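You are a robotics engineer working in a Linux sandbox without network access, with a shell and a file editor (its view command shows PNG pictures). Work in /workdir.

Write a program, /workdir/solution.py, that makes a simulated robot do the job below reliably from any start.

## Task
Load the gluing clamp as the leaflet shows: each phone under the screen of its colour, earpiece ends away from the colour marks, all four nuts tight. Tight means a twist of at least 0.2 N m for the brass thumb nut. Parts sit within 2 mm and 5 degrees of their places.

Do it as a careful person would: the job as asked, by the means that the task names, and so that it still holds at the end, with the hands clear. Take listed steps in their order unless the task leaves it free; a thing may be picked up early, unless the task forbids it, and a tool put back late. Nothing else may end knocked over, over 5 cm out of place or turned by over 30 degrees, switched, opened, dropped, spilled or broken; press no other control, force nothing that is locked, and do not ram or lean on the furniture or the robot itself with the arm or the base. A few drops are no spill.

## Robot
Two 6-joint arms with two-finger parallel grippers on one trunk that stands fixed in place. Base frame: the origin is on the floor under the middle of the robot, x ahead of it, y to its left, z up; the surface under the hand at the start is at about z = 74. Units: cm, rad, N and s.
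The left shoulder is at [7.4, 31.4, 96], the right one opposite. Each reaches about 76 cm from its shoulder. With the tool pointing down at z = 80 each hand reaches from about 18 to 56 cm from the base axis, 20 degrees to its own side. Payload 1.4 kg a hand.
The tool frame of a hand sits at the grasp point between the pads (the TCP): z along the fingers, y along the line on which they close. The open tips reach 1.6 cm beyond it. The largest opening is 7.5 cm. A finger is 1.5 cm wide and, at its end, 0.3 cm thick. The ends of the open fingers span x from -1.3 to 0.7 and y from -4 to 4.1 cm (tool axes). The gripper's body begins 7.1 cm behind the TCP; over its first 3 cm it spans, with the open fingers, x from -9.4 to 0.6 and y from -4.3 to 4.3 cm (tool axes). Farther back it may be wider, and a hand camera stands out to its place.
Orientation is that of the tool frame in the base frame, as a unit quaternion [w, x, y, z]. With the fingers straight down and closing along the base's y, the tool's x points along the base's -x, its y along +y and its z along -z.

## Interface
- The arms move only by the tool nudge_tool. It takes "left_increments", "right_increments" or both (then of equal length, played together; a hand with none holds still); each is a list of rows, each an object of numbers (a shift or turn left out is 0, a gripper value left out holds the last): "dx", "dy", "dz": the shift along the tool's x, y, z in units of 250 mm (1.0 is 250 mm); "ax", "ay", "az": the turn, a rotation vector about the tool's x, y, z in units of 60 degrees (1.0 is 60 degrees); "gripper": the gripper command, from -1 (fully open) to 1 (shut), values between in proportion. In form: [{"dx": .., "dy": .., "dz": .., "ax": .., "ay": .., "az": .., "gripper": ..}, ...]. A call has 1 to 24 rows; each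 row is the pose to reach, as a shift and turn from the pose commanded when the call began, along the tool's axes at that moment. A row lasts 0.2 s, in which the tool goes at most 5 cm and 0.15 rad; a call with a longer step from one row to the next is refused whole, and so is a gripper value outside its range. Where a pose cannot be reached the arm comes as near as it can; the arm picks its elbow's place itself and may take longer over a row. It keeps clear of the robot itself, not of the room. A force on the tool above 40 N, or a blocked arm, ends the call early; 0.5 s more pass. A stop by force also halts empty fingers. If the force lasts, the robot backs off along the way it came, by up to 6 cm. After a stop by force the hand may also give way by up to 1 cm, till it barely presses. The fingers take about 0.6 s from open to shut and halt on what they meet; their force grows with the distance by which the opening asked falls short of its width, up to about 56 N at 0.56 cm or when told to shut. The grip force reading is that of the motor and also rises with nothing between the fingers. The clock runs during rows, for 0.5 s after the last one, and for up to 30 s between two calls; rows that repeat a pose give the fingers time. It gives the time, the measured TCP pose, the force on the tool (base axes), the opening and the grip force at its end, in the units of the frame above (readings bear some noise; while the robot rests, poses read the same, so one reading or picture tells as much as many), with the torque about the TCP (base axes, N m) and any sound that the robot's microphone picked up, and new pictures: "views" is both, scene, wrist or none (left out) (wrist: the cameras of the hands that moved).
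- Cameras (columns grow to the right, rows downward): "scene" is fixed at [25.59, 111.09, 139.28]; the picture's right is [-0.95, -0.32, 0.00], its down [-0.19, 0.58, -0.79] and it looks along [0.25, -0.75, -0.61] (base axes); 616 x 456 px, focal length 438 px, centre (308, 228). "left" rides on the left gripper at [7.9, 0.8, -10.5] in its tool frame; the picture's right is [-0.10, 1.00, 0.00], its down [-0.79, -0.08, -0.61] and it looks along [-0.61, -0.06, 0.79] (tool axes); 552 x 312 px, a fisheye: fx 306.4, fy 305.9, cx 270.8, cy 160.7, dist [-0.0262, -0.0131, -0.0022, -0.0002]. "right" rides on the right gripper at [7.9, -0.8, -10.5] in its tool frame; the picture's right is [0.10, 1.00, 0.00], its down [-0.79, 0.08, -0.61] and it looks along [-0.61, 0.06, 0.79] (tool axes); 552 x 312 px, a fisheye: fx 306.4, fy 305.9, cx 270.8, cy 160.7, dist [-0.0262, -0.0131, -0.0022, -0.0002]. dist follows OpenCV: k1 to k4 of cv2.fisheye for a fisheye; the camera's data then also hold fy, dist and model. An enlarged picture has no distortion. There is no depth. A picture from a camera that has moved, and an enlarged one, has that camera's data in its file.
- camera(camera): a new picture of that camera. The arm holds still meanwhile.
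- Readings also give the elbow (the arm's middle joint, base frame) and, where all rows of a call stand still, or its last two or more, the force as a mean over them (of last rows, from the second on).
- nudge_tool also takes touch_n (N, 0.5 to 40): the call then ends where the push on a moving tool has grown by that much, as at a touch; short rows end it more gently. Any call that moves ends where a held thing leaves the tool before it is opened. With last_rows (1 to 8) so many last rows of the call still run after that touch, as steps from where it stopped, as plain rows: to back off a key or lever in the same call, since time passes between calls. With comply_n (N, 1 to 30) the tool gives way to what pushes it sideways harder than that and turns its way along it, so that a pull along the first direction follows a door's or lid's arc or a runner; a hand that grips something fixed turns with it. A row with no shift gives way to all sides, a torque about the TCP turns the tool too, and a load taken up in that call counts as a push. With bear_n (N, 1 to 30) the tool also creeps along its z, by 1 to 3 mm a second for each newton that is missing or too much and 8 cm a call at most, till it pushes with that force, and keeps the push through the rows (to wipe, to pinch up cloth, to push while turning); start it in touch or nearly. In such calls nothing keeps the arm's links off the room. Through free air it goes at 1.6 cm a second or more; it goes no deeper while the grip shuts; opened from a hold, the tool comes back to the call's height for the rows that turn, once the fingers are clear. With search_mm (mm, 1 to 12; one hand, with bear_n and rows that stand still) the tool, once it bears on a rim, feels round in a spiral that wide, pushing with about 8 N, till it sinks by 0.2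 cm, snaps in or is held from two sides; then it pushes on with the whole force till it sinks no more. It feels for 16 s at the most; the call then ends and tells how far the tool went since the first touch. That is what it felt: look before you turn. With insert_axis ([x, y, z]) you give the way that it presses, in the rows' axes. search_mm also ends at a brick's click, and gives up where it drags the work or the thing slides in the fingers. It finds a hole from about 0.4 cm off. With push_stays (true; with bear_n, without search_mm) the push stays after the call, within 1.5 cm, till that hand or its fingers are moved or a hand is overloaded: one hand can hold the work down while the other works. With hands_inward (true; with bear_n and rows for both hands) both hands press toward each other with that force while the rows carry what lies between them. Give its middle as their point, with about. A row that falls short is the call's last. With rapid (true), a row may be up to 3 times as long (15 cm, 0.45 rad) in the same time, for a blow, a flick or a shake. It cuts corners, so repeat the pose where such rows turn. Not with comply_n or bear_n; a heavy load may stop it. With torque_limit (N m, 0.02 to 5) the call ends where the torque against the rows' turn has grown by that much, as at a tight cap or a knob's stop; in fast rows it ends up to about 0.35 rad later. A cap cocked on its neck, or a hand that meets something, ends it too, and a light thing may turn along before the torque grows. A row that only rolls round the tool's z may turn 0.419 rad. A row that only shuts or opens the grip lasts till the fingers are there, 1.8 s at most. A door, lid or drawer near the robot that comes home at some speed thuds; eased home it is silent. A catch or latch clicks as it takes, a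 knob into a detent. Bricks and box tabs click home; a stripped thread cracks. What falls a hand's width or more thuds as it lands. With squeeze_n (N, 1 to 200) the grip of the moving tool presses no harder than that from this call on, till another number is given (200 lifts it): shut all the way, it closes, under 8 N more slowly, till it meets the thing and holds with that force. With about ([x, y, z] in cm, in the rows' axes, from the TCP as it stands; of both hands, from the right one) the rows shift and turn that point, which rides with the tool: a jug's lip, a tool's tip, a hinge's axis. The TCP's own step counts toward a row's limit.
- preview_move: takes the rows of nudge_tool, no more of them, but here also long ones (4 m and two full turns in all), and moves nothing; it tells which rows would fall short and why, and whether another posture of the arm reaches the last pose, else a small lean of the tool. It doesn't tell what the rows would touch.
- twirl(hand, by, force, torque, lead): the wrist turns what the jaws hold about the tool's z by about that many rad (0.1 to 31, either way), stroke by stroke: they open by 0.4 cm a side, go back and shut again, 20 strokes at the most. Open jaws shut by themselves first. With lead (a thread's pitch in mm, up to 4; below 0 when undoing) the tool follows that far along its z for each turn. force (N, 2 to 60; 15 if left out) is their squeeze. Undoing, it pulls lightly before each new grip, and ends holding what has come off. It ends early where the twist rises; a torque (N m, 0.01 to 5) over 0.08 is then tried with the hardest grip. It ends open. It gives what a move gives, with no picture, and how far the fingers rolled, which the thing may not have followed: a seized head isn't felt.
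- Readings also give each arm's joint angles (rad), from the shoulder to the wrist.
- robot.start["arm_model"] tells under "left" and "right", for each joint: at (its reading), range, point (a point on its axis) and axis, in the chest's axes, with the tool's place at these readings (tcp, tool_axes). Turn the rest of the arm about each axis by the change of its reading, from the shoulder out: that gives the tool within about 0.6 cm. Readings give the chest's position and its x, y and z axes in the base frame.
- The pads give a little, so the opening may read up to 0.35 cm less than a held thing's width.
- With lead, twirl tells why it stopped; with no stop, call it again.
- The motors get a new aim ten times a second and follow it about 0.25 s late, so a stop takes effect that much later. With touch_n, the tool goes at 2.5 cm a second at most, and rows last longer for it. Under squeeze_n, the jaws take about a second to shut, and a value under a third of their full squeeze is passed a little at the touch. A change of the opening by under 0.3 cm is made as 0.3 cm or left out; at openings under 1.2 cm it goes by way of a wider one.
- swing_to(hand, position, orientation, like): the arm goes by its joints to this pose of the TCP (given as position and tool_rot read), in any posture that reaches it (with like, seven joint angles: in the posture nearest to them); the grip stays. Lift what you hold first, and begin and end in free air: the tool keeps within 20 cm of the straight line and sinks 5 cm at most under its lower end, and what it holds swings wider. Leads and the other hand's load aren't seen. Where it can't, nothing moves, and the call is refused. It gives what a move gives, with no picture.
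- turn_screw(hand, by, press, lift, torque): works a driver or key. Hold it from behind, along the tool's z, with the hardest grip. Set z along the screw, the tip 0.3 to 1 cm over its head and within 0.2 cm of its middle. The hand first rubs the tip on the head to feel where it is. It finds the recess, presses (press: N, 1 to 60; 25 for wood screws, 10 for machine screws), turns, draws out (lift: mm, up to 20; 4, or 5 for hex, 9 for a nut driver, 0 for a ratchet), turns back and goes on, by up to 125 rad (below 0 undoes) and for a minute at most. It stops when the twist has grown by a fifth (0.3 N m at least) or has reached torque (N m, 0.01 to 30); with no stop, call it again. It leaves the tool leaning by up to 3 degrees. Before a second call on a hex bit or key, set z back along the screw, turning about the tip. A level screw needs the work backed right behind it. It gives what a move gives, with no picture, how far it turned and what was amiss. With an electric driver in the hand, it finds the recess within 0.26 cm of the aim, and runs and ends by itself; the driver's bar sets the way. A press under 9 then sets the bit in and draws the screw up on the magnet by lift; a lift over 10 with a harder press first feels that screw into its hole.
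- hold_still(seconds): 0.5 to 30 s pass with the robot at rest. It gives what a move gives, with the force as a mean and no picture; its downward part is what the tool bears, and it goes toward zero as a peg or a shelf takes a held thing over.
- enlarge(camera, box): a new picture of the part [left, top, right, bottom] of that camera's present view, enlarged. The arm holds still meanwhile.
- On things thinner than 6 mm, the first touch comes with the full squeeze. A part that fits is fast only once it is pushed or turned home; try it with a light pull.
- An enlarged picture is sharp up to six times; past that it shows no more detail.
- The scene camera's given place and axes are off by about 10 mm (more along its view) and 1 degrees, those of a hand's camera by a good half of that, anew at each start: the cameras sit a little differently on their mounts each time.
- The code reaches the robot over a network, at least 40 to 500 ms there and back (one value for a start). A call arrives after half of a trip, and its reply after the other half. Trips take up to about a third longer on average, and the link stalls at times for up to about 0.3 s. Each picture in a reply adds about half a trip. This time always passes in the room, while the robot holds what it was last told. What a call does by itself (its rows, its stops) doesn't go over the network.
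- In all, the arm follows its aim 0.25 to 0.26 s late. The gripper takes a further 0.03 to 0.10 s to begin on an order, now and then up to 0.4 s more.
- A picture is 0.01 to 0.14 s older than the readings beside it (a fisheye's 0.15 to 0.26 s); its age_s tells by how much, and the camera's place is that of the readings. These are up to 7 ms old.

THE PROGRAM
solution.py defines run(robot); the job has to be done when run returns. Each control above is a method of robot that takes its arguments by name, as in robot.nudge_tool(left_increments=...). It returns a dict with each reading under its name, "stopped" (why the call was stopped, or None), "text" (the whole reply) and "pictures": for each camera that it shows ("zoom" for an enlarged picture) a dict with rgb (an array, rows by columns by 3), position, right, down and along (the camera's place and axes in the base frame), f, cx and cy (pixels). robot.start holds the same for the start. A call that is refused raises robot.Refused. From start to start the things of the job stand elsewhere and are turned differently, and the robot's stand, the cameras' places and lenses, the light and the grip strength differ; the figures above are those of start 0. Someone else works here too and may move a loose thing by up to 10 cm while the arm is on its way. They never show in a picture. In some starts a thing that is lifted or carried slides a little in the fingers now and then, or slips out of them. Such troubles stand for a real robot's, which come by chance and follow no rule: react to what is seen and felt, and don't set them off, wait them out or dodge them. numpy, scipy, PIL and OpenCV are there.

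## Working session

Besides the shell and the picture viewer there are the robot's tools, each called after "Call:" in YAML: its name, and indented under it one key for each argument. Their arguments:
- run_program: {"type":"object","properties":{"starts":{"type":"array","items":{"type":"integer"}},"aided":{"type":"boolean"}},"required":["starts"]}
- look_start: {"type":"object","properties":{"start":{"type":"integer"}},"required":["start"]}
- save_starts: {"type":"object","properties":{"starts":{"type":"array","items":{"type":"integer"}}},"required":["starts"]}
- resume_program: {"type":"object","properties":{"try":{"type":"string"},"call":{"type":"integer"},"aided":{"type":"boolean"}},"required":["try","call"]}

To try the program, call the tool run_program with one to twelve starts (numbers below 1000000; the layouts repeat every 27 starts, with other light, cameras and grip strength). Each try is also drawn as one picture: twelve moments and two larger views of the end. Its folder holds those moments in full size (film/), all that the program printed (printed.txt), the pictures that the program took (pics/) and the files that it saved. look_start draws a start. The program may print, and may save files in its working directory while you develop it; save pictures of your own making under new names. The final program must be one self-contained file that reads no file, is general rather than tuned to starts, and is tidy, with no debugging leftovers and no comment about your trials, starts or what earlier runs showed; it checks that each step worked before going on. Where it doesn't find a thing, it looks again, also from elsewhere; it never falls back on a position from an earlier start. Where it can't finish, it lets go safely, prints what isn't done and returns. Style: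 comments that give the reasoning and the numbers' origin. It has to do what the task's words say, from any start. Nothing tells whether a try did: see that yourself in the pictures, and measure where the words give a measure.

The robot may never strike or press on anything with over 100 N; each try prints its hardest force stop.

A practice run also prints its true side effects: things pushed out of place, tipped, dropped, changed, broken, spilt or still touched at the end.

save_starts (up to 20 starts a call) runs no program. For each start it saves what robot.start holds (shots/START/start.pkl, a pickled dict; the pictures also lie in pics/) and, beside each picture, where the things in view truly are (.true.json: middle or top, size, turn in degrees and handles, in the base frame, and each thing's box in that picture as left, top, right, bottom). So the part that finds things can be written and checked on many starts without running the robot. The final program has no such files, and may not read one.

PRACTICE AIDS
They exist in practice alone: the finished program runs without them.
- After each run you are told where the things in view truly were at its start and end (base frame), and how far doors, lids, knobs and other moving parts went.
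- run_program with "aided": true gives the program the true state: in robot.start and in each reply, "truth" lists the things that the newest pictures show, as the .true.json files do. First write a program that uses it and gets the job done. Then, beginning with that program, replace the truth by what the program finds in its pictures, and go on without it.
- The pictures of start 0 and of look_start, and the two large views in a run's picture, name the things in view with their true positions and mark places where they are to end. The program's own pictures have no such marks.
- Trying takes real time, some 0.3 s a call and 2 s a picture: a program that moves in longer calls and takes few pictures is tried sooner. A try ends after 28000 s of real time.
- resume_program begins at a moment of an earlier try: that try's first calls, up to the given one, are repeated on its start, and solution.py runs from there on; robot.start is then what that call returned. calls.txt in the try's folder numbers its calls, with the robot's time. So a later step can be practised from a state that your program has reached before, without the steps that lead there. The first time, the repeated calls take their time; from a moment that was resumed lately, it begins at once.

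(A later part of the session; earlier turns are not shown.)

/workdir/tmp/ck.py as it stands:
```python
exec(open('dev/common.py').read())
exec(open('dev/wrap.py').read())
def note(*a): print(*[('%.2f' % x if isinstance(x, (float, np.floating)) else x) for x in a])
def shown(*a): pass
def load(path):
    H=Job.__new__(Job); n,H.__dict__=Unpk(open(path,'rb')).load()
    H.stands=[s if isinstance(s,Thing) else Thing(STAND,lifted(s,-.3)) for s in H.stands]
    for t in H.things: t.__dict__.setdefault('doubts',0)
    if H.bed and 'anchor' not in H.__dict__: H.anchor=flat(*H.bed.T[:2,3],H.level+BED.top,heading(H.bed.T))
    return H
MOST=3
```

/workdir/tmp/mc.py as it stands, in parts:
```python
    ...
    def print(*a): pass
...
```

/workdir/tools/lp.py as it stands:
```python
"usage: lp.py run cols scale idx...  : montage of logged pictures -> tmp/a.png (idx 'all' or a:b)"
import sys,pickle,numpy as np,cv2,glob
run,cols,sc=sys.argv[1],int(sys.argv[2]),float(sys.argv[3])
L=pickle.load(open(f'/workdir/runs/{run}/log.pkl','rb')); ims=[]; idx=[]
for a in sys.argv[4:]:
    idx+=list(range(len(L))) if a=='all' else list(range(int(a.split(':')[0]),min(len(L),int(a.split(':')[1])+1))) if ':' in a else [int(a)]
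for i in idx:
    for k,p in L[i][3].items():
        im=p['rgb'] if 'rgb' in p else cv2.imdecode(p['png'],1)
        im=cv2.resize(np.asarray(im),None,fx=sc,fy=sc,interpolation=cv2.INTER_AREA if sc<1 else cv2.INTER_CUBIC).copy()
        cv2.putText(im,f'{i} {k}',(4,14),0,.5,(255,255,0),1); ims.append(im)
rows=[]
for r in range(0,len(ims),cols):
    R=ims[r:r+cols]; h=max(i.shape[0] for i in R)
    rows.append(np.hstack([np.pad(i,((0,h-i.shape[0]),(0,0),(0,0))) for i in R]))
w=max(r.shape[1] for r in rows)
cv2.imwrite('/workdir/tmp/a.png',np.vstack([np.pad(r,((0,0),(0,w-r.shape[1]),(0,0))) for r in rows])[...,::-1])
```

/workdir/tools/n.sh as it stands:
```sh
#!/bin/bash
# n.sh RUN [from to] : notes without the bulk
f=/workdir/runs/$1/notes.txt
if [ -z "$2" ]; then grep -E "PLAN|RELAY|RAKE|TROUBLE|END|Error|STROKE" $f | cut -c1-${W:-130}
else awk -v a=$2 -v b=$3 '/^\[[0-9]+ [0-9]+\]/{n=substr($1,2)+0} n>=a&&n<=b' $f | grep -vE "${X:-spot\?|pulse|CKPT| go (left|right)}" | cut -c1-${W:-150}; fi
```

```bash
cd /workdir && grep -E "far bar|LAGS|PULL|drag " runs/030_start22/notes.txt | cut -c1-200; echo; grep -E "far bar|LAGS|PULL" runs/030_start23/notes.txt runs/030_start25/notes.txt runs/029_start*/notes.txt runs/028_start*/notes.txt | grep -E "LAGS|PULL" | cut -c6-200
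```

```text
[683 1258] far bar 10.30 9.68
[685 1263] LAGS [5.70 1.90] [0.00 0.00 0.00 0.00 0.00 0.00]
[691 1275] PULL [-3.60 13.30  5.10] 4 8.00 [-0.02 -0.01 -0.07] 0.71
[692 1276] drag 0.00 [-0.11 -1.04  2.07 -0.27 -0.14 -0.08] [-0.04 -0.01  0.03  0.18 -0.83 -0.02] [5.7, -0.6, 2.5]
[693 1278] drag 0.04 [-0.20 -0.74  1.67  1.62 -0.27 -0.15] [-0.09  0.01  0.04  0.21 -1.96 -0.00] [7.4, 0.2, 1.9]
[694 1279] drag 0.09 [-0.29 -0.64  1.63  3.03 -0.39 -0.22] [-0.22  0.00  0.04  0.20 -1.61  0.00] [3.3, -0.4, 0.8]
[695 1280] drag 0.22 [-0.42 -0.61  1.74  4.42 -0.52 -0.32] [-0.29 -0.02  0.05  0.20 -1.68 -0.01] [9.7, -0.6, 1.8]
[696 1282] drag 0.28 [-0.52 -0.83  2.30  5.54 -0.57 -0.41] [-0.28 -0.03  0.04  0.12 -1.63 -0.01] [5.7, -0.8, 0.0]
[697 1283] drag 0.28 [-0.60 -0.92  2.61  6.80 -0.63 -0.49] [-0.34  0.00  0.03  0.12 -1.60  0.01] [11.1, -0.5, 1.7]
[698 1284] drag 0.34 [-0.64 -0.92  2.72  8.23 -0.59 -0.60] [-0.39  0.00  0.02  0.01 -1.72  0.07] [11.4, -0.3, 0.6]
[699 1285] drag 0.39 [-0.68 -1.04  3.10  9.46 -0.54 -0.72] [-0.41  0.01  0.05  0.00 -1.66  0.08] [11.4, -0.5, -0.1]
[700 1287] drag 0.41 [-0.68 -0.96  3.14 10.97 -0.39 -0.81] [-0.45  0.01  0.05 -0.09 -1.80  0.08] [13.1, -0.5, 0.0]
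[701 1288] drag 0.45 [-0.68 -0.91  3.15 12.55 -0.24 -0.86] [-0.48  0.01  0.01 -0.09 -1.80  0.03] [14.8, 0.3, -0.8]
[702 1289] drag 0.48 [-0.68 -0.83  3.09 14.16 -0.19 -0.91] [-0.53  0.04  0.01  0.02 -1.81  0.04] [15.1, -1.4, 0.4]
[703 1290] drag 0.53 [-0.66 -0.88  3.31 15.57 -0.04 -0.96] [-0.54  0.04  0.03 -0.09 -1.75  0.04] [12.8, -0.9, -3.1]
[704 1292] drag 0.54 [-0.67 -0.76  3.24 17.16  0.01 -1.01] [-0.60  0.04  0.04  0.02 -1.81  0.04] [17.2, -1.1, -0.8]
[705 1293] drag 0.60 [-0.68 -0.78  3.43 18.54  0.06 -1.06] [-0.64  0.04  0.04  0.02 -1.71  0.05] [15.2, 0.2, -2.5]
[706 1294] drag 0.64 [-0.68 -0.85  3.71 19.84  0.10 -1.12] [-0.68  0.04  0.04  0.02 -1.67  0.05] [16.6, -1.2, -1.2]
[707 1295] drag 0.68 [-0.70 -1.02  4.17 20.98  0.15 -1.19] [-0.71  0.04  0.03  0.01 -1.58  0.04] [16.1, 0.1, -3.5]
[708 1297] drag 0.72 [-0.28 -0.62  2.75 13.63  0.20 -0.87] [-5.70  0.20  0.25 -0.51  9.21  0.11] [10.9, -0.5, -1.3]
[713 1304] LAGS [0.26 1.58] [-2.93  0.76 -0.04 -0.08  0.09 11.04]
[719 1316] PULL [ -3.60 -13.30   5.10] 1.85 16.00 [-0.09  0.03 -0.11] 0.73
[720 1318] drag 0.00 [ 0.08 -1.18  2.32 -0.49  0.02  0.29] [-0.17 -0.19  0.04 -0.26 -0.66 -0.23] [6.6, -2.5, 3.2]
[721 1319] drag 0.16 [ 0.23 -1.03  1.94  1.48  0.05  0.61] [-0.20 -0.18  0.03 -0.83 -1.74 -0.19] [7.1, -2.4, 2.8]
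[722 1320] drag 0.20 [ 0.38 -1.03  1.89  3.14  0.11  0.99] [-0.24 -0.17  0.04 -0.76 -1.61 -0.25] [4.0, 0.2, 0.3]
[723 1322] drag 0.24 [ 0.56 -1.11  1.98  4.48  0.17  1.39] [-0.36 -0.11  0.03 -0.65 -1.36 -0.25] [6.3, -0.9, -0.4]
[724 1323] drag 0.36 [ 0.79 -1.42  2.54  5.53  0.25  1.74] [-0.41 -0.09  0.04 -0.64 -1.29 -0.14] [10.3, -2.0, -0.5]
[725 1324] drag 0.41 [ 1.00 -1.10  1.86  7.66  0.11  1.55] [-0.46 -0.09  0.04 -0.81 -1.77  0.47] [11.8, -2.9, 0.4]
[726 1325] drag 0.46 [ 1.19 -1.06  1.68  9.43 -0.04  1.37] [-0.49 -0.11  0.02 -0.74 -1.66  0.45] [5.8, 0.5, -4.0]
[727 1327] drag 0.48 [ 1.35 -1.07  1.63 11.09 -0.31  1.18] [-0.51 -0.10  0.03 -0.60 -1.67  0.46] [6.9, -0.4, -5.2]
[728 1328] drag 0.51 [ 1.50 -1.11  1.66 12.61 -0.63  0.99] [-0.56 -0.09  0.03 -0.52 -1.61  0.46] [8.2, -0.2, -5.1]
[729 1329] drag 0.55 [ 1.64 -1.16  1.72 14.11 -1.00  0.87] [-0.59 -0.08  0.05 -0.46 -1.64  0.40] [12.8, -1.9, -3.9]
[730 1330] drag 0.59 [ 1.79 -1.28  1.95 15.42 -1.40  0.75] [-0.64 -0.06  0.06 -0.38 -1.57  0.40] [12.5, -1.4, -5.2]
[731 1332] drag 0.64 [ 1.91 -1.53  2.43 16.42 -1.77  0.73] [-0.73 -0.06  0.05 -0.28 -1.39  0.26] [13.9, -1.3, -5.2]
[732 1333] drag 0.73 [ 2.02 -1.96  3.25 17.18 -2.16  0.79] [-0.81 -0.06  0.05 -0.20 -1.33  0.19] [16.3, -3.4, -4.8]
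[733 1334] drag 0.81 [ 1.32 -1.50  2.90 12.55 -2.38  0.84] [-3.88  0.57  0.19  2.57  4.29 -0.78] [12.2, -2.0, -1.9]
[738 1342] LAGS [ 0.03 -1.76] [-4.67  1.29 -0.01 -0.30  0.25  4.30]

030_start23/notes.txt:[885 1422] LAGS [5.70 1.90] [0.00 0.00 0.00 0.00 0.00 0.00]
030_start23/notes.txt:[891 1434] PULL [-3.60 13.30  5.10] 4 8.00 [ 0.21 -0.04  0.40] 0.71
030_start23/notes.txt:[912 1458] LAGS [1.97 1.51] [-2.07  0.57 -0.15  0.15  0.01  7.16]
030_start23/notes.txt:[918 1470] PULL [-3.60 13.30  5.10] 2.47 0.00 [-0.01 -0.01  0.03] 0.71
030_start23/notes.txt:[942 1499] LAGS [-0.62  1.38] [-3.48  1.03 -0.18  0.16  0.08 12.52]
029_start39/notes.txt:[791 1305] LAGS [5.70 1.90] [0.00 0.00 0.00 0.00 0.00 0.00]
029_start39/notes.txt:[797 1318] PULL [-3.60 13.30  5.10] 4 16.00 [ 0.02  0.01 -0.02] 0.70
029_start39/notes.txt:[816 1340] LAGS [2.11 1.73] [-1.96  0.73 -0.22  0.07  0.49  7.36]
029_start39/notes.txt:[822 1353] PULL [-3.60 13.30  5.10] 2.61 8.00 [-0.01  0.00  0.03] 0.70
029_start39/notes.txt:[843 1378] LAGS [0.23 1.64] [-2.98  1.04 -0.21  0.10  0.32 11.24]
029_start39/notes.txt:[849 1390] PULL [ -3.60 -13.30   5.10] 1.86 29.00 [-0.10  0.07 -0.19] 0.72
029_start39/notes.txt:[864 1409] LAGS [ 0.02 -0.14] [-3.95  1.41 -0.21  0.01  0.46  7.81]
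029_start93/notes.txt:[803 1392] LAGS [5.70 1.90] [0.00 0.00 0.00 0.00 0.00 0.00]
029_start93/notes.txt:[809 1404] PULL [-3.60 13.30  5.10] 4 16.00 [ 0.01 -0.03  0.10] 0.70
029_start93/notes.txt:[828 1430] LAGS [2.09 1.53] [-2.05  0.33 -0.22  0.07  0.32  6.96]
029_start93/notes.txt:[834 1442] PULL [-3.60 13.30  5.10] 2.59 8.00 [ 0.02 -0.01 -0.11] 0.70
029_start93/notes.txt:[857 1473] LAGS [-1.07  1.38] [-3.78  0.82 -0.20  0.09  0.14 13.52]
028_start12/notes.txt:[922 1611] LAGS [5.70 1.90] [0.00 0.00 0.00 0.00 0.00 0.00]
028_start12/notes.txt:[928 1624] PULL [-3.60 13.30  5.10] 4 16.00 [-0.05  0.02 -0.00] 0.70
028_start12/notes.txt:[951 1654] LAGS [0.56 1.62] [-2.83  0.94 -0.23  0.06  0.51 10.49]
028_start12/notes.txt:[957 1668] PULL [ -3.60 -13.30   5.10] 2.12 29.00 [ 0.07 -0.00 -0.00] 0.70
028_start12/notes.txt:[972 1688] LAGS [ 0.41 -0.90] [-4.14  1.50 -0.22  0.02  0.63  5.33]
```

```bash
cd /workdir && grep -E "CHECK|INSPECT|PLAN|RELAY|TROUBLE|PULL|STROKE" runs/030_start23/notes.txt | cut -c1-150 | awk -F'[][ ]' '$2>380'
```

```text
[398 698] PLAN gold screen [ 40.74 -12.14  75.31] to [0.00 0.00 0.92] hold [-1.65  0.00  1.47] 16.00 roll 0.05
[439 756] CHECK gold screen [ 0.28 -0.08  0.05 -0.07 -0.89 -0.33]
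[440 758] PLAN gold screen [56.35  8.50 76.46] to [0.00 0.00 0.92] hold [-1.65  0.00  1.47] 16.00 roll 0.12
[443 760] CHECK gold screen [ 0.36 -0.07  0.00  0.00 -0.09 -0.35]
[451 772] TROUBLE the fingers missed the gold screen
[453 776] PLAN gold screen [56.32  8.54 76.38] to [0.00 0.00 0.92] hold [-3.65  0.00  1.47] 16.00 roll 0.14
[456 778] CHECK gold screen [ 0.34 -0.03 -0.01  0.05 -0.74 -0.60]
[465 789] TROUBLE the fingers missed the gold screen
[467 793] PLAN gold screen [56.34  8.57 76.38] to [0.00 0.00 0.92] hold [0.63 0.00 1.42] 23.00 roll 0.09
[470 795] CHECK gold screen [ 0.33 -0.03 -0.02 -0.04 -0.94 -0.41]
[478 805] TROUBLE the fingers missed the gold screen
[480 808] PLAN gold screen [56.34  8.61 76.36] to [0.00 0.00 0.92] hold [-1.82  0.00  1.19] 39.00 roll 0.21
[483 811] CHECK gold screen [ 0.37 -0.02  0.05 -0.03 -1.04 -0.40]
[535 873] CHECK gold screen [ 0.08 -0.03  0.02 -0.03 -0.07 -0.01]
[538 880] INSPECT blue screen 0.71 0.97 0.96 157 [-0.01 -0.06 -0.00  0.00  0.01 -0.22]
[538 880] INSPECT white screen 0.88 0.87 0.73 162 [ 0.01  0.02 -0.00 -0.00  0.00 -0.36]
[538 880] INSPECT gold screen 0.90 0.93 1.00 211 [-0.04 -0.02 -0.00  0.00  0.03 -0.08]
[538 880] PLAN pad [58.59 29.41 74.74] to [0.00 8.40 1.72] hold [-1.15  0.00  0.97] 16.00 roll 0.18
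[574 927] CHECK pad [-0.01  0.05  0.00  0.02 -0.09 -0.11]
[575 929] PLAN pad [58.72 38.40 74.87] to [0.00 0.00 1.72] hold [ 1.65 -0.00  0.97] 16.00 roll 0.25
[614 980] CHECK pad [ 0.00  0.00 -0.00  0.01 -0.08  0.15]
[615 982] PLAN pad [59.72 51.74 74.83] to [ 0.00 -8.40  1.72] hold [ 0.54 -0.00  0.85] 29.00 roll 0.21
[653 1038] CHECK pad [ 0.01 -0.03  0.03  0.08 -0.21 -0.16]
[656 1043] INSPECT pad 0.97 1.00 0.90 95 [-0.05  0.02 -0.00 -0.00  0.00 -0.18]
[656 1043] INSPECT pad 0.87 1.00 1.00 103 [ 0.01 -0.04 -0.00  0.01  0.03 -0.13]
[656 1043] INSPECT pad 0.98 0.99 0.82 99 [ 0.03 -0.02 -0.00  0.01  0.02  0.16]
[656 1043] RELAY right platen [ 57.36 -12.92  74.91] to [ 40.73 -12.06  75.83] 147.92 hold [ 1.65 -0.00  0.97] 16.00
[676 1079] PLAN platen [ 40.67 -12.11  75.86] to [0.00 8.40 2.52] hold [ 1.65 -0.00  0.97] 16.00 roll 0.08
[718 1139] CHECK platen [ 0.02 -0.00 -0.01  0.03  0.06  0.23]
[719 1141] RELAY right platen [ 54.82 -25.01  74.88] to [ 40.73 -12.06  75.83] -32.08 hold [-1.65  0.00  1.00] 0.00
[740 1180] PLAN platen [ 41.35 -12.12  75.87] to [0.00 0.00 2.52] hold [-2.15  0.00  0.97] 16.00 roll 0.12
[768 1224] CHECK platen [ 0.03 -0.00 -0.02  0.04  0.11 -0.11]
[769 1226] RELAY right platen [ 56.37 -40.90  74.45] to [ 40.73 -12.06  75.83] 177.92 hold [ 1.90 -0.00  1.00] 8.00
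[792 1266] PLAN platen [ 40.78 -12.18  75.87] to [ 0.00 -8.40  2.52] hold [ 1.04 -0.00  0.85] 29.00 roll 0.22
[832 1330] CHECK platen [-0.01  0.01 -0.01 -0.01  0.03  0.29]
[835 1336] INSPECT platen 0.92 0.91 0.88 91 [-0.01  0.00 -0.00 -0.00  0.01 -0.15]
[835 1336] INSPECT platen 0.75 0.64 0.99 93 [-0.03 -0.01 -0.00  0.01  0.02 -0.47]
[835 1336] INSPECT platen 0.86 0.68 0.80 90 [-0.11 -0.10  0.00  0.01 -0.02 -0.17]
[835 1336] PLAN bar [44.04  9.00 75.04] to [-3.60  0.00  3.52] hold [-2.65  0.00  0.87] 16.00 roll 1.01
[882 1415] CHECK bar [ 0.06  0.07  0.21  0.89 -0.03  0.14]
[891 1434] PULL [-3.60 13.30  5.10] 4 8.00 [ 0.21 -0.04  0.40] 0.71
[918 1470] PULL [-3.60 13.30  5.10] 2.47 0.00 [-0.01 -0.01  0.03] 0.71
[942 1499] PLAN bar [39.39  9.08 75.08] to [3.60 0.00 3.52] hold [-1.43  0.00  0.82] 23.00 roll 2.54
[991 1581] CHECK bar [ 0.00  0.14  0.14  0.45 -0.18 -0.04]
[994 1587] INSPECT platen 0.57 0.68 0.42 32 [-0.00 -0.01 -0.00 -0.00 -0.00 -0.04]
[994 1587] INSPECT platen 0.71 0.48 0.55 44 [-0.16 -0.05 -0.00  0.00 -0.00 -1.20]
[994 1587] INSPECT platen 0.73 0.72 0.40 46 [ 0.03 -0.15  0.00  0.00 -0.01 -0.89]
[994 1587] PLAN nut [34.60 12.55 75.42] to [ 3.60 13.30  5.70] hold [-0.57  0.00  0.70] 8.00 roll 0.00
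[1026 1632] CHECK nut [-0.02  0.02  0.07  0.16  1.14  0.00]
[1027 1636] PLAN nut [33.54  5.61 75.46] to [  3.60 -13.30   5.70] hold [-0.58  1.00  0.39] 39.00 roll 0.00
[1086 1741] CHECK nut [-0.11  0.14  0.01 -0.32  0.12 -0.00]
[1087 1745] PLAN nut [33.64 23.65 75.61] to [-3.60 13.30  5.70] hold [-0.20 -0.35  0.70] 0.00 roll 0.00
[1116 1788] CHECK nut [-0.12  0.05  0.23  0.53  0.82  0.00]
[1117 1791] PLAN nut [34.82 19.64 75.55] to [ -3.60 -13.30   5.70] hold [-0.26  0.95  0.55] 29.00 roll 0.00
[1146 1843] CHECK nut [ 0.03 -0.04 -0.13 -0.23 -0.25  0.00]
[1149 1850] INSPECT platen 0.62 0.65 0.40 33 [ 0.05  0.01 -0.00 -0.00 -0.00 -0.18]
[1149 1850] INSPECT platen 0.73 0.48 0.54 45 [-0.18 -0.06 -0.00  0.00 -0.00 -1.19]
[1149 1850] INSPECT platen 0.76 0.71 0.43 38 [-0.02 -0.15 -0.00  0.00 -0.00 -0.36]
[1149 1850] STROKE [ 3.60 13.30  5.70] -12.62 8.00 [ 85.94 -85.94]
[1246 2061] STROKE [ -3.60 -13.30   5.70] -8.81 34.00 [ 50.13 -50.13]
[1355 2290] STROKE [  3.60 -13.30   5.70] -6.60 47.00 [ 42.97 -42.97]
[1417 2418] TROUBLE the fingers miss a nut
[1419 2423] STROKE [  3.60 -13.30   5.70] -5.78 43.00 [ 28.65 -42.97]
[1542 2662] STROKE [-3.60 13.30  5.70] -12.71 0.00 [ 85.94 -85.94]
[1635 2862] STROKE [ 3.60 13.30  5.70] -11.89 8.00 [ 71.62 -71.62]
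[1657 2896] STROKE [ -3.60 -13.30   5.70] -8.81 34.00 [ 50.13 -50.13]
[1681 2936] STROKE [  3.60 -13.30   5.70] -5.78 43.00 [ 28.65 -42.97]
[1699 2965] STROKE [-3.60 13.30  5.70] -11.98 0.00 [ 71.62 -71.62]
[1725 3005] STROKE [ 3.60 13.30  5.70] -11.89 8.00 [ 71.62 -71.62]
[1749 3042] STROKE [ -3.60 -13.30   5.70] -8.81 34.00 [ 50.13 -50.13]
[1777 3090] STROKE [  3.60 -13.30   5.70] -5.78 43.00 [ 28.65 -42.97]
[1793 3114] STROKE [-3.60 13.30  5.70] -11.98 0.00 [ 71.62 -71.62]
[1819 3155] STROKE [ 3.60 13.30  5.70] -11.89 8.00 [ 71.62 -71.62]
[1843 3192] STROKE [ -3.60 -13.30   5.70] -8.81 34.00 [ 50.13 -50.13]
[1866 3229] STROKE [  3.60 -13.30   5.70] -5.78 43.00 [ 28.65 -42.97]
[1882 3252] STROKE [-3.60 13.30  5.70] -11.98 0.00 [ 71.62 -71.62]
[1906 3289] STROKE [ 3.60 13.30  5.70] -11.89 8.00 [ 71.62 -71.62]
[1930 3328] STROKE [ -3.60 -13.30   5.70] -8.81 34.00 [ 50.13 -50.13]
[1948 3356] STROKE [  3.60 -13.30   5.70] -5.78 43.00 [ 28.65 -42.97]
[1964 3380] STROKE [-3.60 13.30  5.70] -11.98 0.00 [ 71.62 -71.62]
[1982 3407] STROKE [ 3.60 13.30  5.70] -11.89 8.00 [ 71.62 -71.62]
[1992 3422] STROKE [ -3.60 -13.30   5.70] -8.81 34.00 [ 50.13 -50.13]
[2011 3448] STROKE [  3.60 -13.30   5.70] -5.78 43.00 [ 28.65 -42.97]
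[2027 3472] STROKE [  3.60 -13.30   5.70] -5.78 43.00 [ 28.65 -42.97]
[2045 3497] STROKE [  3.60 -13.30   5.70] -5.78 43.00 [ 28.65 -42.97]
[2058 3517] STROKE [ 3.60 13.30  5.70] -11.89 8.00 [ 71.62 -71.62]
[2069 3535] STROKE [ -3.60 -13.30   5.70] -8.81 34.00 [ 50.13 -50.13]
[2078 3549] STROKE [  3.60 -13.30   5.70] -5.78 43.00 [ 28.65 -42.97]
[2087 3561] STROKE [-3.60 13.30  5.70] -11.98 0.00 [ 71.62 -71.62]
```

```bash
cd /workdir && W=170 tools/n.sh 030_start23 1355 1440 | grep -v "  spot " | head -70; cat tmp/pics.py
```

```text
[1355 2290] STROKE [  3.60 -13.30   5.70] -6.60 47.00 [ 42.97 -42.97]
[1360 2300]   seize [0.38 0.12 0.53]
[1361 2304] hop [ 0.06  0.28 -0.44  0.16 -0.06  0.03] [ 0.01 -0.11 -0.06] [ 0.02 -1.20  0.50  0.15 -0.71 -0.04] [0.35 0.93 1.25 0.85 0.84 0.88]
[1362 2304]   seize [-0.34 -0.45 -0.05]
[1363 2308] hop [-0.01  0.34 -0.40  0.23  0.08 -0.05] [ 0.02  0.03 -0.14] [ 0.03 -1.20  0.50  0.04 -0.75 -0.01] [0.35 0.93 1.30 0.88 0.85 0.88]
[1364 2308]   seize [-0.04  0.07 -0.19]
[1366 2314] RUN 1.50 0.07 5.49 [ 0.06  0.01 -0.25] 2.39
[1369 2319]   seize [0.64 0.16 0.36]
[1370 2323] hop [-0.10  0.49 -0.76  0.04 -0.12 -0.48] [ 0.19 -0.02 -0.07] [ 0.08 -1.20  0.50  0.02 -0.69  0.23] [0.33 0.93 1.40 0.89 0.83 0.82]
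[1371 2323]   seize [-0.14 -0.28 -0.06]
[1373 2328] RUN 3.00 0.09 5.42 [ 0.03  0.15 -0.08] 2.42
[1376 2333]   seize [0.64 0.02 0.33]
[1377 2337] hop [ 0.05  0.28 -0.37  0.15  0.29  0.08] [ 0.04 -0.00 -0.06] [ 0.05 -1.20  0.50 -0.06 -0.83  0.19] [0.34 0.93 1.44 0.90 0.87 0.83]
[1378 2337]   seize [-0.25 -0.33 -0.06]
[1380 2343] RUN 4.50 0.11 5.39 [-0.01  0.23 -0.07] 2.42
[1383 2348]   seize [0.72 0.13 0.39]
[1384 2352] hop [-0.13 -0.33  1.04 -0.89 -0.14 -0.20] [ 0.01  0.14 -0.14] [ 0.12 -1.03  0.10  0.34 -0.77  0.29] [0.32 0.97 1.34 0.80 0.85 0.80]
[1385 2352]   seize [-0.39 -0.03 -0.21]
[1387 2358] RUN 6.00 0.12 5.36 [-0.05  0.32 -0.23] 2.45
[1390 2362]   seize [-0.07  0.01  0.47]
[1391 2367] hop [-0.11  0.35 -0.31  0.12 -0.37 -0.05] [ 0.01  0.01 -0.23] [ 0.17 -1.20  0.25  0.28 -0.58  0.31] [0.31 0.93 1.38 0.82 0.80 0.80]
[1392 2367]   seize [ 0.55  0.20 -0.23]
[1393 2371] hop [ 0.13  0.33 -0.40  0.32  0.11  0.06] [-0.08 -0.08 -0.14] [ 0.11 -1.20  0.45  0.12 -0.64  0.28] [0.32 0.93 1.43 0.86 0.82 0.80]
[1394 2371]   seize [-0.12  0.09 -0.11]
[1396 2376] RUN 7.50 0.10 5.11 [ 0.09  0.80 -0.15] 2.48
[1400 2381]   seize [0.25 0.16 0.22]
[1402 2388] RUN 9.00 0.12 5.30 [0.18 0.46 0.16] 2.48
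[1405 2392]   seize [ 0.65 -0.03  0.23]
[1406 2397] hop [ 0.10 -0.31 -0.31 -0.57  0.41  0.14] [ 0.30 -0.26  0.65] [ 0.06 -1.04  0.50  0.41 -0.84  0.21] [0.34 0.97 1.47 0.79 0.87 0.82]
[1407 2397]   seize [0.19 0.04 0.82]
[1408 2401] hop [-0.01 -0.24 -0.57 -0.94  0.50 -0.30] [ 0.54 -0.25  0.81] [ 0.06 -0.92  0.50  0.81 -1.00  0.36] [0.34 1.00 1.54 0.69 0.93 0.78]
[1409 2401]   seize [ 0.40 -0.47  0.89]
[1410 2406] hop [-0.08 -0.29 -0.60 -0.94  0.30 -0.22] [ 0.58 -0.25  0.85] [ 0.10 -0.78  0.50  1.00 -1.00  0.47] [0.33 1.04 1.62 0.59 0.97 0.76]
[1411 2406]   seize [ 0.54 -0.35  0.88]
[1412 2410] hop [ 0.11  0.05 -1.53  0.36  0.50  0.10] [ 0.36 -0.29  0.87] [ 0.05 -0.80  0.50  0.82 -1.00  0.42] [0.34 1.03 1.72 0.63 1.03 0.77]
[1413 2410]   seize [ 0.40 -0.34  0.83]
[1414 2414] hop [-0.03  0.25 -1.55 -0.45  0.74 -0.02] [ 0.66 -0.25  0.83] [ 0.06 -0.93  0.50  1.00 -1.00  0.43] [0.34 1.00 1.76 0.58 1.12 0.77]
[1415 2414]   seize [ 0.60 -0.19  0.87]
[1416 2418] hop [ 0.05 -0.27 -0.86  0.02  0.64 -0.00] [ 0.35 -0.15  0.86] [ 0.03 -0.79  0.50  0.99 -1.00  0.43] [0.34 1.03 1.76 0.58 1.12 0.77]
[1417 2418]   seize [0.40 0.09 0.85]
[1417 2418] TROUBLE the fingers miss a nut
[1419 2423] STROKE [  3.60 -13.30   5.70] -5.78 43.00 [ 28.65 -42.97]
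[1423 2427]   seize [-0.50 -0.10 -0.69]
[1424 2432] hop [ 0.11  0.30  0.78  0.02 -0.28  0.21] [-0.47  0.08 -0.80] [-0.02 -1.20 -0.14  0.48 -0.73  0.22] [0.36 1.07 1.55 0.66 1.05 0.82]
[1425 2432]   seize [-0.50  0.16 -0.61]
[1426 2436] hop [-0.03  0.74 -0.99  0.88 -0.21  0.26] [-0.05 -0.02 -0.32] [-0.01 -1.20  0.26  0.08 -0.63  0.09] [0.35 0.97 1.65 0.76 1.03 0.85]
[1427 2436]   seize [ 0.03 -0.03 -0.32]
[1428 2440] hop [-0.09  0.40 -0.01 -0.08 -0.00 -0.30] [-0.01  0.15 -0.39] [ 0.04 -1.20  0.27  0.12 -0.63  0.24] [0.34 0.93 1.65 0.75 1.03 0.81]
[1429 2440]   seize [ 0.01  0.16 -0.40]
[1430 2444] hop [ 0.13 -0.33  1.03 -0.62 -0.02 -0.16] [-0.22 -0.00 -0.18] [-0.03 -1.03 -0.13  0.42 -0.61  0.32] [0.36 0.97 1.55 0.67 1.02 0.79]
[1431 2444]   seize [-0.18 -0.01 -0.20]
[1433 2449] RUN 10.25 0.10 5.32 [ 0.16  0.33 -0.20] 2.33
[1436 2453]   seize [0.58 0.23 0.63]
[1437 2458] hop [ 0.00  0.15 -0.29  0.50  0.03  0.12] [-0.07  0.05 -0.06] [-0.03 -1.11  0.01  0.18 -0.63  0.26] [0.36 0.95 1.59 0.73 1.03 0.81]
[1438 2458]   seize [-0.16 -0.22 -0.08]
[1440 2462] RUN 11.50 0.08 5.28 [ 0.12  0.24 -0.14] 2.48
exec(open('tmp/ck.py').read())
from functools import lru_cache
@lru_cache(20)
def logs(run):
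    L=pickle.load(open(f'runs/{run}/log.pkl','rb')); seen=pickle.load(open(f'runs/{run}/seen.pkl','rb'))
    cks=sorted(int(f.split('_')[-1][:-4]) for f in glob.glob(f'runs/{run}/ck_*.pkl'))
    return L,seen,cks
@lru_cache(50)
def job(run,n): return load(f'runs/{run}/ck_{n}.pkl')
def state(run,n):
    cks=logs(run)[2]; return job(run,max([c for c in cks if c<=n] or cks[:1]))
def pic(run,n):
    L=logs(run)[0]; H=state(run,n)
    k,p=next(iter(L[n][3].items())); P=Picture(dict(p,rgb=cv2.imdecode(p['png'],1))); side=L[n][1]['camera']; arm=getattr(H,side)
    k=max(i for i in range(n) if side+'_joint angles' in L[i][2]); q0,o0=arm.q,arm.opening; arm.take(L[k][2])
    P.arm,P.q,P.opening,P.n=arm,arm.q,arm.opening,n; arm.q,arm.opening=q0,o0
    return arm.locate(P)
```

```bash
cd /workdir && ls runs/030_start23/ | grep -v ck_ ; ls runs/030_start23/film; cat src/20_shapes.py | sed -n 1,229p | grep -n "finger_bodies\|CAMERA_BODY\|^BED\|^PLATEN\|^BAR\|^NUT\|STUD\|^TIP" ; sed -n '/^TIP/,/^def make_fingers/p' src/20_shapes.py
```

```text
calls.txt
film
film.png
log.pkl
notes.txt
pics
printed.txt
seen.pkl
solution.py
00_0s.png
01_84s.png
02_201s.png
03_354s.png
04_549s.png
05_838s.png
06_1215s.png
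07_1499s.png
08_1847s.png
09_2397s.png
10_2951s.png
11_3585s.png
66:STUD_U, STUD_V, STUD_TOP = 3.6, 13.3, 5.1
68:TIP = np.array([0.15, 0, 1.8])  # the point between the fingers that meets a table first, in the tool frame
142:        shape.ring((end * STUD_V, 0), 0.475, 'any', 0.4)
182:        centre = (su * STUD_U, sv * STUD_V)
183:        shape.solid(prism(circle(0.4, 24, centre), 0, STUD_TOP - 0.24)
184:                    + [(*p, STUD_TOP) for p in circle(0.23, 24, centre)], 'any')
185:        shape.skin = np.vstack([shape.skin] + [(*p, w) for p in circle(0.4, 8, centre) for w in (1, 2, 3, 4, STUD_TOP)])
208:def finger_bodies(opening):
222:CAMERA_BODY = Solid([(x, y, z) for x, z in ((8.9, -9.3), (10.8, -11.7), (8.4, -13.6), (0, -13.6), (0, -11.5))
226:PLATEN = make_slab('platen', 5.7, 2.75, 0.8, 0.27, 'black', 'black')
TIP = np.array([0.15, 0, 1.8])  # the point between the fingers that meets a table first, in the tool frame
ON_RIM = turn(y=np.pi / 2) @ shift(z=0.45)  # a nut that stands on its rim, in a level frame at the rim's middle
RIM_TINT = {'white': 'light', 'gold': 'gold', 'blue': 'blue'}


def own_colour(shape, colour, points, weight):
    for other, cast in (('gold', 'warm'), ('blue', 'cool')):
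        shape.patch(cast, weight if other == colour else -0.6 * weight, points)


def make_phone(colour):
    """u points to the earpiece end, which has the large board with the white chip."""
    a, b = PHONE_HALF[colour]
    shape = Shape(colour + ' phone', (a, b), 0.62)
    shape.solid(prism(rounded(a, b), -0.62, 0), RIM_TINT[colour], 0.25)
    lip = [(0, 0), (0.15, 0), (0.08, 0.22), (0, 0.22)]
    for su, sv in CORNERS:
        shape.solid([(su * (a - d), sv * (b - s), z) for d, z in lip for s in (0, 1.73)], RIM_TINT[colour], 0.12)
        shape.solid([(su * (a - s), sv * (b - d), z) for d, z in lip for s in (0, 1.73)], RIM_TINT[colour], 0.12)
    # The print scales with the phone: battery, flex strip, large board, small board and chip.
    battery, strip, large, small, chip = np.array([
        (-0.694, 0.387, -0.370, 0.773), (-0.755, 0.425, -0.701, -0.479), (0.464, 0.869, -0.775, 0.774),
        (-0.888, -0.760, -0.739, 0.738), (0.539, 0.795, 0.087, 0.669)]) * (a, a, b, b)
    for box, tint in ((battery, 'dark'), (strip, 'gold'), (large, 'dark'), (small, 'dark'), (chip, 'light')):
        shape.rectangle(*box, tint)
    for inset, tint in ((0.242, 'dark'), (0.436, 'light')):
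        shape.rectangle(inset - a, a - inset, inset - b, b - inset, tint, 0.19, 0.2)
    shape.patch('black', 1.0, grid(*battery, 0.3))
    shape.patch('black', -0.4, grid(*chip, 0.3))
    shape.patch('black', -0.3, grid(*strip, 0.3))
    shape.patch('black', -0.3, frame(a + 0.2, b + 0.2, 0.5, 0.3))
    shape.patch('gold', 1.0, grid(*strip, 0.3))
    shape.patch('gold', -1.0, grid(*battery, 0.3))
    own_colour(shape, colour, frame(a - 0.2, b - 0.2, 0.16, 0.3), 0.8)
    return shape


def make_screen(colour):
    """u points to the earpiece slot; the other end has the round button."""
    a, b = np.array(PHONE_HALF[colour]) - 0.2
    shape = Shape(colour + ' screen', (a, b), 0.3)
    shape.solid(prism(rounded(a, b), -0.3, 0), 'any', 0.27)
    display = (-0.7445 * a, 0.778 * a, -0.899 * b, 0.899 * b)
    # The display lacks the bezel's colour; mere darkness would also fit the blue bezel's outer edge.
    shape.rectangle(*display, {'white': 'dark', 'gold': 'blue', 'blue': 'gold'}[colour])
    shape.rectangle(0.873 * a, 0.899 * a, -0.24 * b, 0.24 * b, 'dark', 0.3, 0.03)
    shape.ring((-0.879 * a, 0), 0.165 * b, 'any', 0.3, 0.02)
    bezel = np.vstack([grid(s * 0.8 * a, s * 0.98 * a, -0.95 * b, 0.95 * b, 0.3) for s in (-1, 1)])
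    shape.patch('black', 1.0, grid(*display, 0.3))
    shape.patch('black', -0.7, bezel)
    shape.patch('black', -0.3, frame(a, b, 0.5, 0.3))
    own_colour(shape, colour, bezel, 0.7)
    shape.patch('mat', -0.5, bezel)
    return shape


def make_slab(name, a, b, thick, corner, colour, tint):
    shape = Shape(name, (a, b), thick, np.pi)
    shape.solid(prism(rounded(a, b, corner), -thick, 0), tint)
    shape.patch(colour, 0.5, grid(-a, a, -b, b, 0.3))
    shape.patch(colour, 0.5, frame(a - 0.8, b - 0.8, 0.6, 0.3))
    shape.patch(colour, -1.0, frame(a + 0.3, b + 0.3, 0.7, 0.3))
    return shape


def make_pad(width=5.2):
    """In a grip the foam narrows, along its whole length, to the fingers' opening."""
    return make_slab('pad', 5.6, width / 2, 0.8, 0.4, 'orange', 'orange')


def make_bar():
    """It is 2.2 wide, but its rounded edges make it look 0.03 narrower."""
    shape = make_slab('bar', 14.5, 1.085, 1.0, 0.25, 'red', 'red')
    for end in (-1, 1):
        shape.ring((end * STUD_V, 0), 0.475, 'any', 0.4)
        shape.line((end * 14.5, -0.8, 0.02), (end * 14.5, 0.8, 0.02), (end, 0, 0), 'any')
        shape.patch('red', -0.3, grid(end * 14.9, end * 15.9, -1.1, 1.1, 0.3))
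        shape.patch('red', 0.3, grid(end * 11.5, end * 14.3, -0.9, 0.9, 0.3))
    return shape


def make_nut(on_rim=False):
    """The knurled rim is on top and hides the hub, unless the nut has fallen and stands like a wheel."""
    shape = Shape('nut', (1.3, 1.3), 1.4, 0)
    shape.solid(prism(circle(1.3), -0.9, 0), 'any')
    shape.solid(prism(circle(0.8), -1.4, -0.9), 'any' if on_rim else None)
    shape.ring((0, 0), 0.42, 'any', 0.4)
    inside, plane = np.vstack([circle(r) for r in (0.65, 0.9, 1.15)]), np.eye(4)
    if on_rim:
        inside, plane = np.vstack([grid(-0.3, 0.3, -1.1, 1.1, 0.2), grid(-0.9, -0.5, -0.6, 0.6, 0.15)]), inv(ON_RIM)
    shape.patch('brass', 1.0, inside, plane)
    shape.patch('brass', -1.0, np.vstack([circle(r) for r in (2.0, 2.3)]), plane)
    return shape


def make_bed():
    """u points away from the colour marks."""
    shape = Shape('bed', (8.25, 14.5), 1.4)
    shape.rectangle(-8.25, 8.25, -14.5, 14.5, 'steel', 0.6, 0.8, 0)
    stop = [(0, 0), (0.5, 0), (0.5, 0.4), (0.15, 0.4), (0, 0.25)]
    stops, around = [], []
    for colour, v in NEST_V.items():
        a, b = np.array(PHONE_HALF[colour]) + 0.04
        for su, sv in CORNERS:
            shape.solid([(su * (a + d), v + sv * (b + s), z) for d, z in stop for s in (-1.3, 0.5)], 'dark')
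            shape.solid([(su * (a + s), v + sv * (b + d), z) for d, z in stop for s in (-1.3, 0)], 'dark')
            stops += [(su * (a + 0.25), v + sv * (b - s)) for s in (-0.25, 0.2, 0.6, 1.0)]
            stops += [(su * (a - s), v + sv * (b + 0.25)) for s in (0.2, 0.6, 1.0)]
            around += [(su * (a + 0.3), v + sv * (b - 2.0)), (su * (a - 2.1), v + sv * (b + 0.7))]
        shape.rectangle(-8.1, -7.5, v - 1.4, v + 1.4, RIM_TINT[colour], trim=0.05, w=0)
        if colour != 'white':
            shape.patch(colour, 0.3, grid(-8.0, -7.6, v - 1.2, v + 1.2, 0.3))
            shape.patch(colour, -0.3, grid(7.6, 8.0, v - 1.2, v + 1.2, 0.3))
    for su, sv in CORNERS:
        centre = (su * STUD_U, sv * STUD_V)
        shape.solid(prism(circle(0.4, 24, centre), 0, STUD_TOP - 0.24)
                    + [(*p, STUD_TOP) for p in circle(0.23, 24, centre)], 'any')
        shape.skin = np.vstack([shape.skin] + [(*p, w) for p in circle(0.4, 8, centre) for w in (1, 2, 3, 4, STUD_TOP)])
    shape.skin = np.vstack([shape.skin, np.c_[stops, np.full(len(stops), 0.4)]])
    shape.patch('dim', 1.0, stops)
    shape.patch('dim', -1.0, around)
    shape.patch('mat', -0.4, frame(7.0, 12.8, 1.0, 0.5))
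    shape.patch('mat', 0.4, grid(-10.5, -9.0, -14, 14, 0.5))
    return shape


def make_fingers(opening):
```

```bash
cd /workdir && sed -n '/^def make_fingers/,$p' src/20_shapes.py; python3 tools/lp.py 030_start23 4 0.75 1360 1364 1392 1400 1405 1407 1417 1423
```

```text
def make_fingers(opening):
    """Both fingers in the tool frame: bodies that hide and collide, and the outline of the tips."""
    shape = Shape('fingers', (0, 0), 0)
    for side in (-1, 1):
        def at(x, y, z):
            return np.array((FACE + x, side * (opening / 2 + y), z))
        near, outer, far = at(0, 0, 1.6), at(0, 0.283, 1.6), at(-1.29, -0.02, 1.45)
        for a, b, out in ((near, outer, (0, 0, 1)), (near, far, (0, -side, 0)),
                          (far, at(-3.9, 0.11, -1.5), (0, -side, 0)), (outer, at(0, 0.6, -0.2), (0, side, 0))):
            shape.line(a + 0.08 * (b - a), b - 0.08 * (b - a), out, 'dark')
    return shape


@lru_cache(64)
def finger_bodies(opening):
    tip = [(0, 0, 1.6), (0, 0.3, 1.6), (-1.3, 0, 1.5), (-1.3, 0.3, 1.5)]
    neck = [(0, 0, -0.5), (0, 0.7, -0.5), (-3.1, 0, -0.5), (-3.1, 0.5, -0.5)]
    root = [(0, 0, -7), (0, 3.3, -7), (-8.7, 0, -7), (-8.7, 1.5, -7)]
    bodies = [Solid([(FACE + x, side * (opening / 2 + y), z) for x, y, z in part])
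              for side in (-1, 1) for part in (tip + neck, neck + root)]
    return bodies + [Solid(prism([(x, y) for x in (0.6, -9.4) for y in (-4.6, 4.6)], -12, -6.3))]


def fingertips(opening):
    return [TIP + (x, side * (opening / 2 + 0.1), 0) for x in (0, -1.1) for side in (-1, 1)]


# The camera is a cube of 2.3 cm on a strut; 0.4 cm is added for its mount's play.
CAMERA_BODY = Solid([(x, y, z) for x, z in ((8.9, -9.3), (10.8, -11.7), (8.4, -13.6), (0, -13.6), (0, -11.5))
                     for y in (-2.4, 2.4)])
PHONE = {colour: make_phone(colour) for colour in COLOURS}
SCREEN = {colour: make_screen(colour) for colour in COLOURS}
PLATEN = make_slab('platen', 5.7, 2.75, 0.8, 0.27, 'black', 'black')
PAD, BAR, NUT, WHEEL, BED = make_pad(), make_bar(), make_nut(), make_nut(on_rim=True), make_bed()
STAND = Shape('stand', (4.35, 2.05), 0.85)  # 0.35 larger all round, as its place is known only from its screen's
COUNT = {**dict.fromkeys([*PHONE.values(), *SCREEN.values()], 1), PAD: 3, PLATEN: 3, BAR: 2, NUT: 4}
```

View /workdir/tmp/a.png

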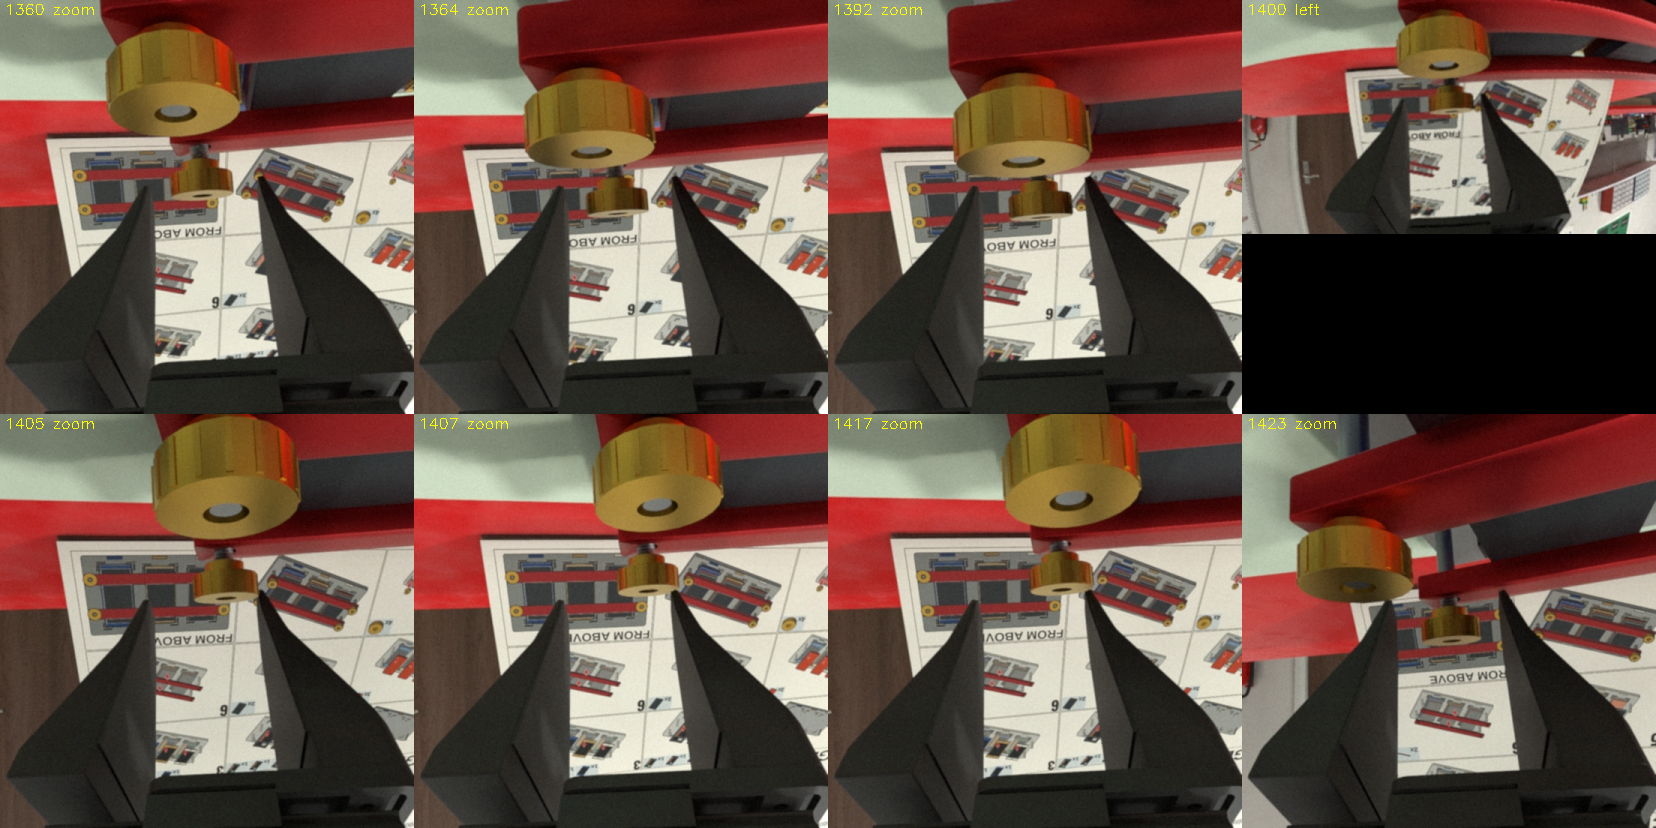

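```bash
cd /workdir && python3 - <<'E'
import pickle
L=pickle.load(open('runs/030_start23/log.pkl','rb'))
for s in (1246,1657,1749,1843,1930,1992,2069):
    print(s,[i for i in range(s,s+10) if L[i][3]])
E
python3 tools/lp.py 030_start23 4 0.8 1249 1660 1752 1846 1933 1995 2072
```

```text
1246 [1249, 1251]
1657 [1660, 1663, 1665]
1749 [1752, 1755, 1757]
1843 [1846, 1849, 1851]
1930 [1933, 1936]
1992 [1994, 1997]
2069 [2071, 2074]
```

```bash
cd /workdir && python3 tools/lp.py 030_start23 4 0.8 1249 1660 1752 1846 1933 1994 2071 1149
```

```text
(no output)
```

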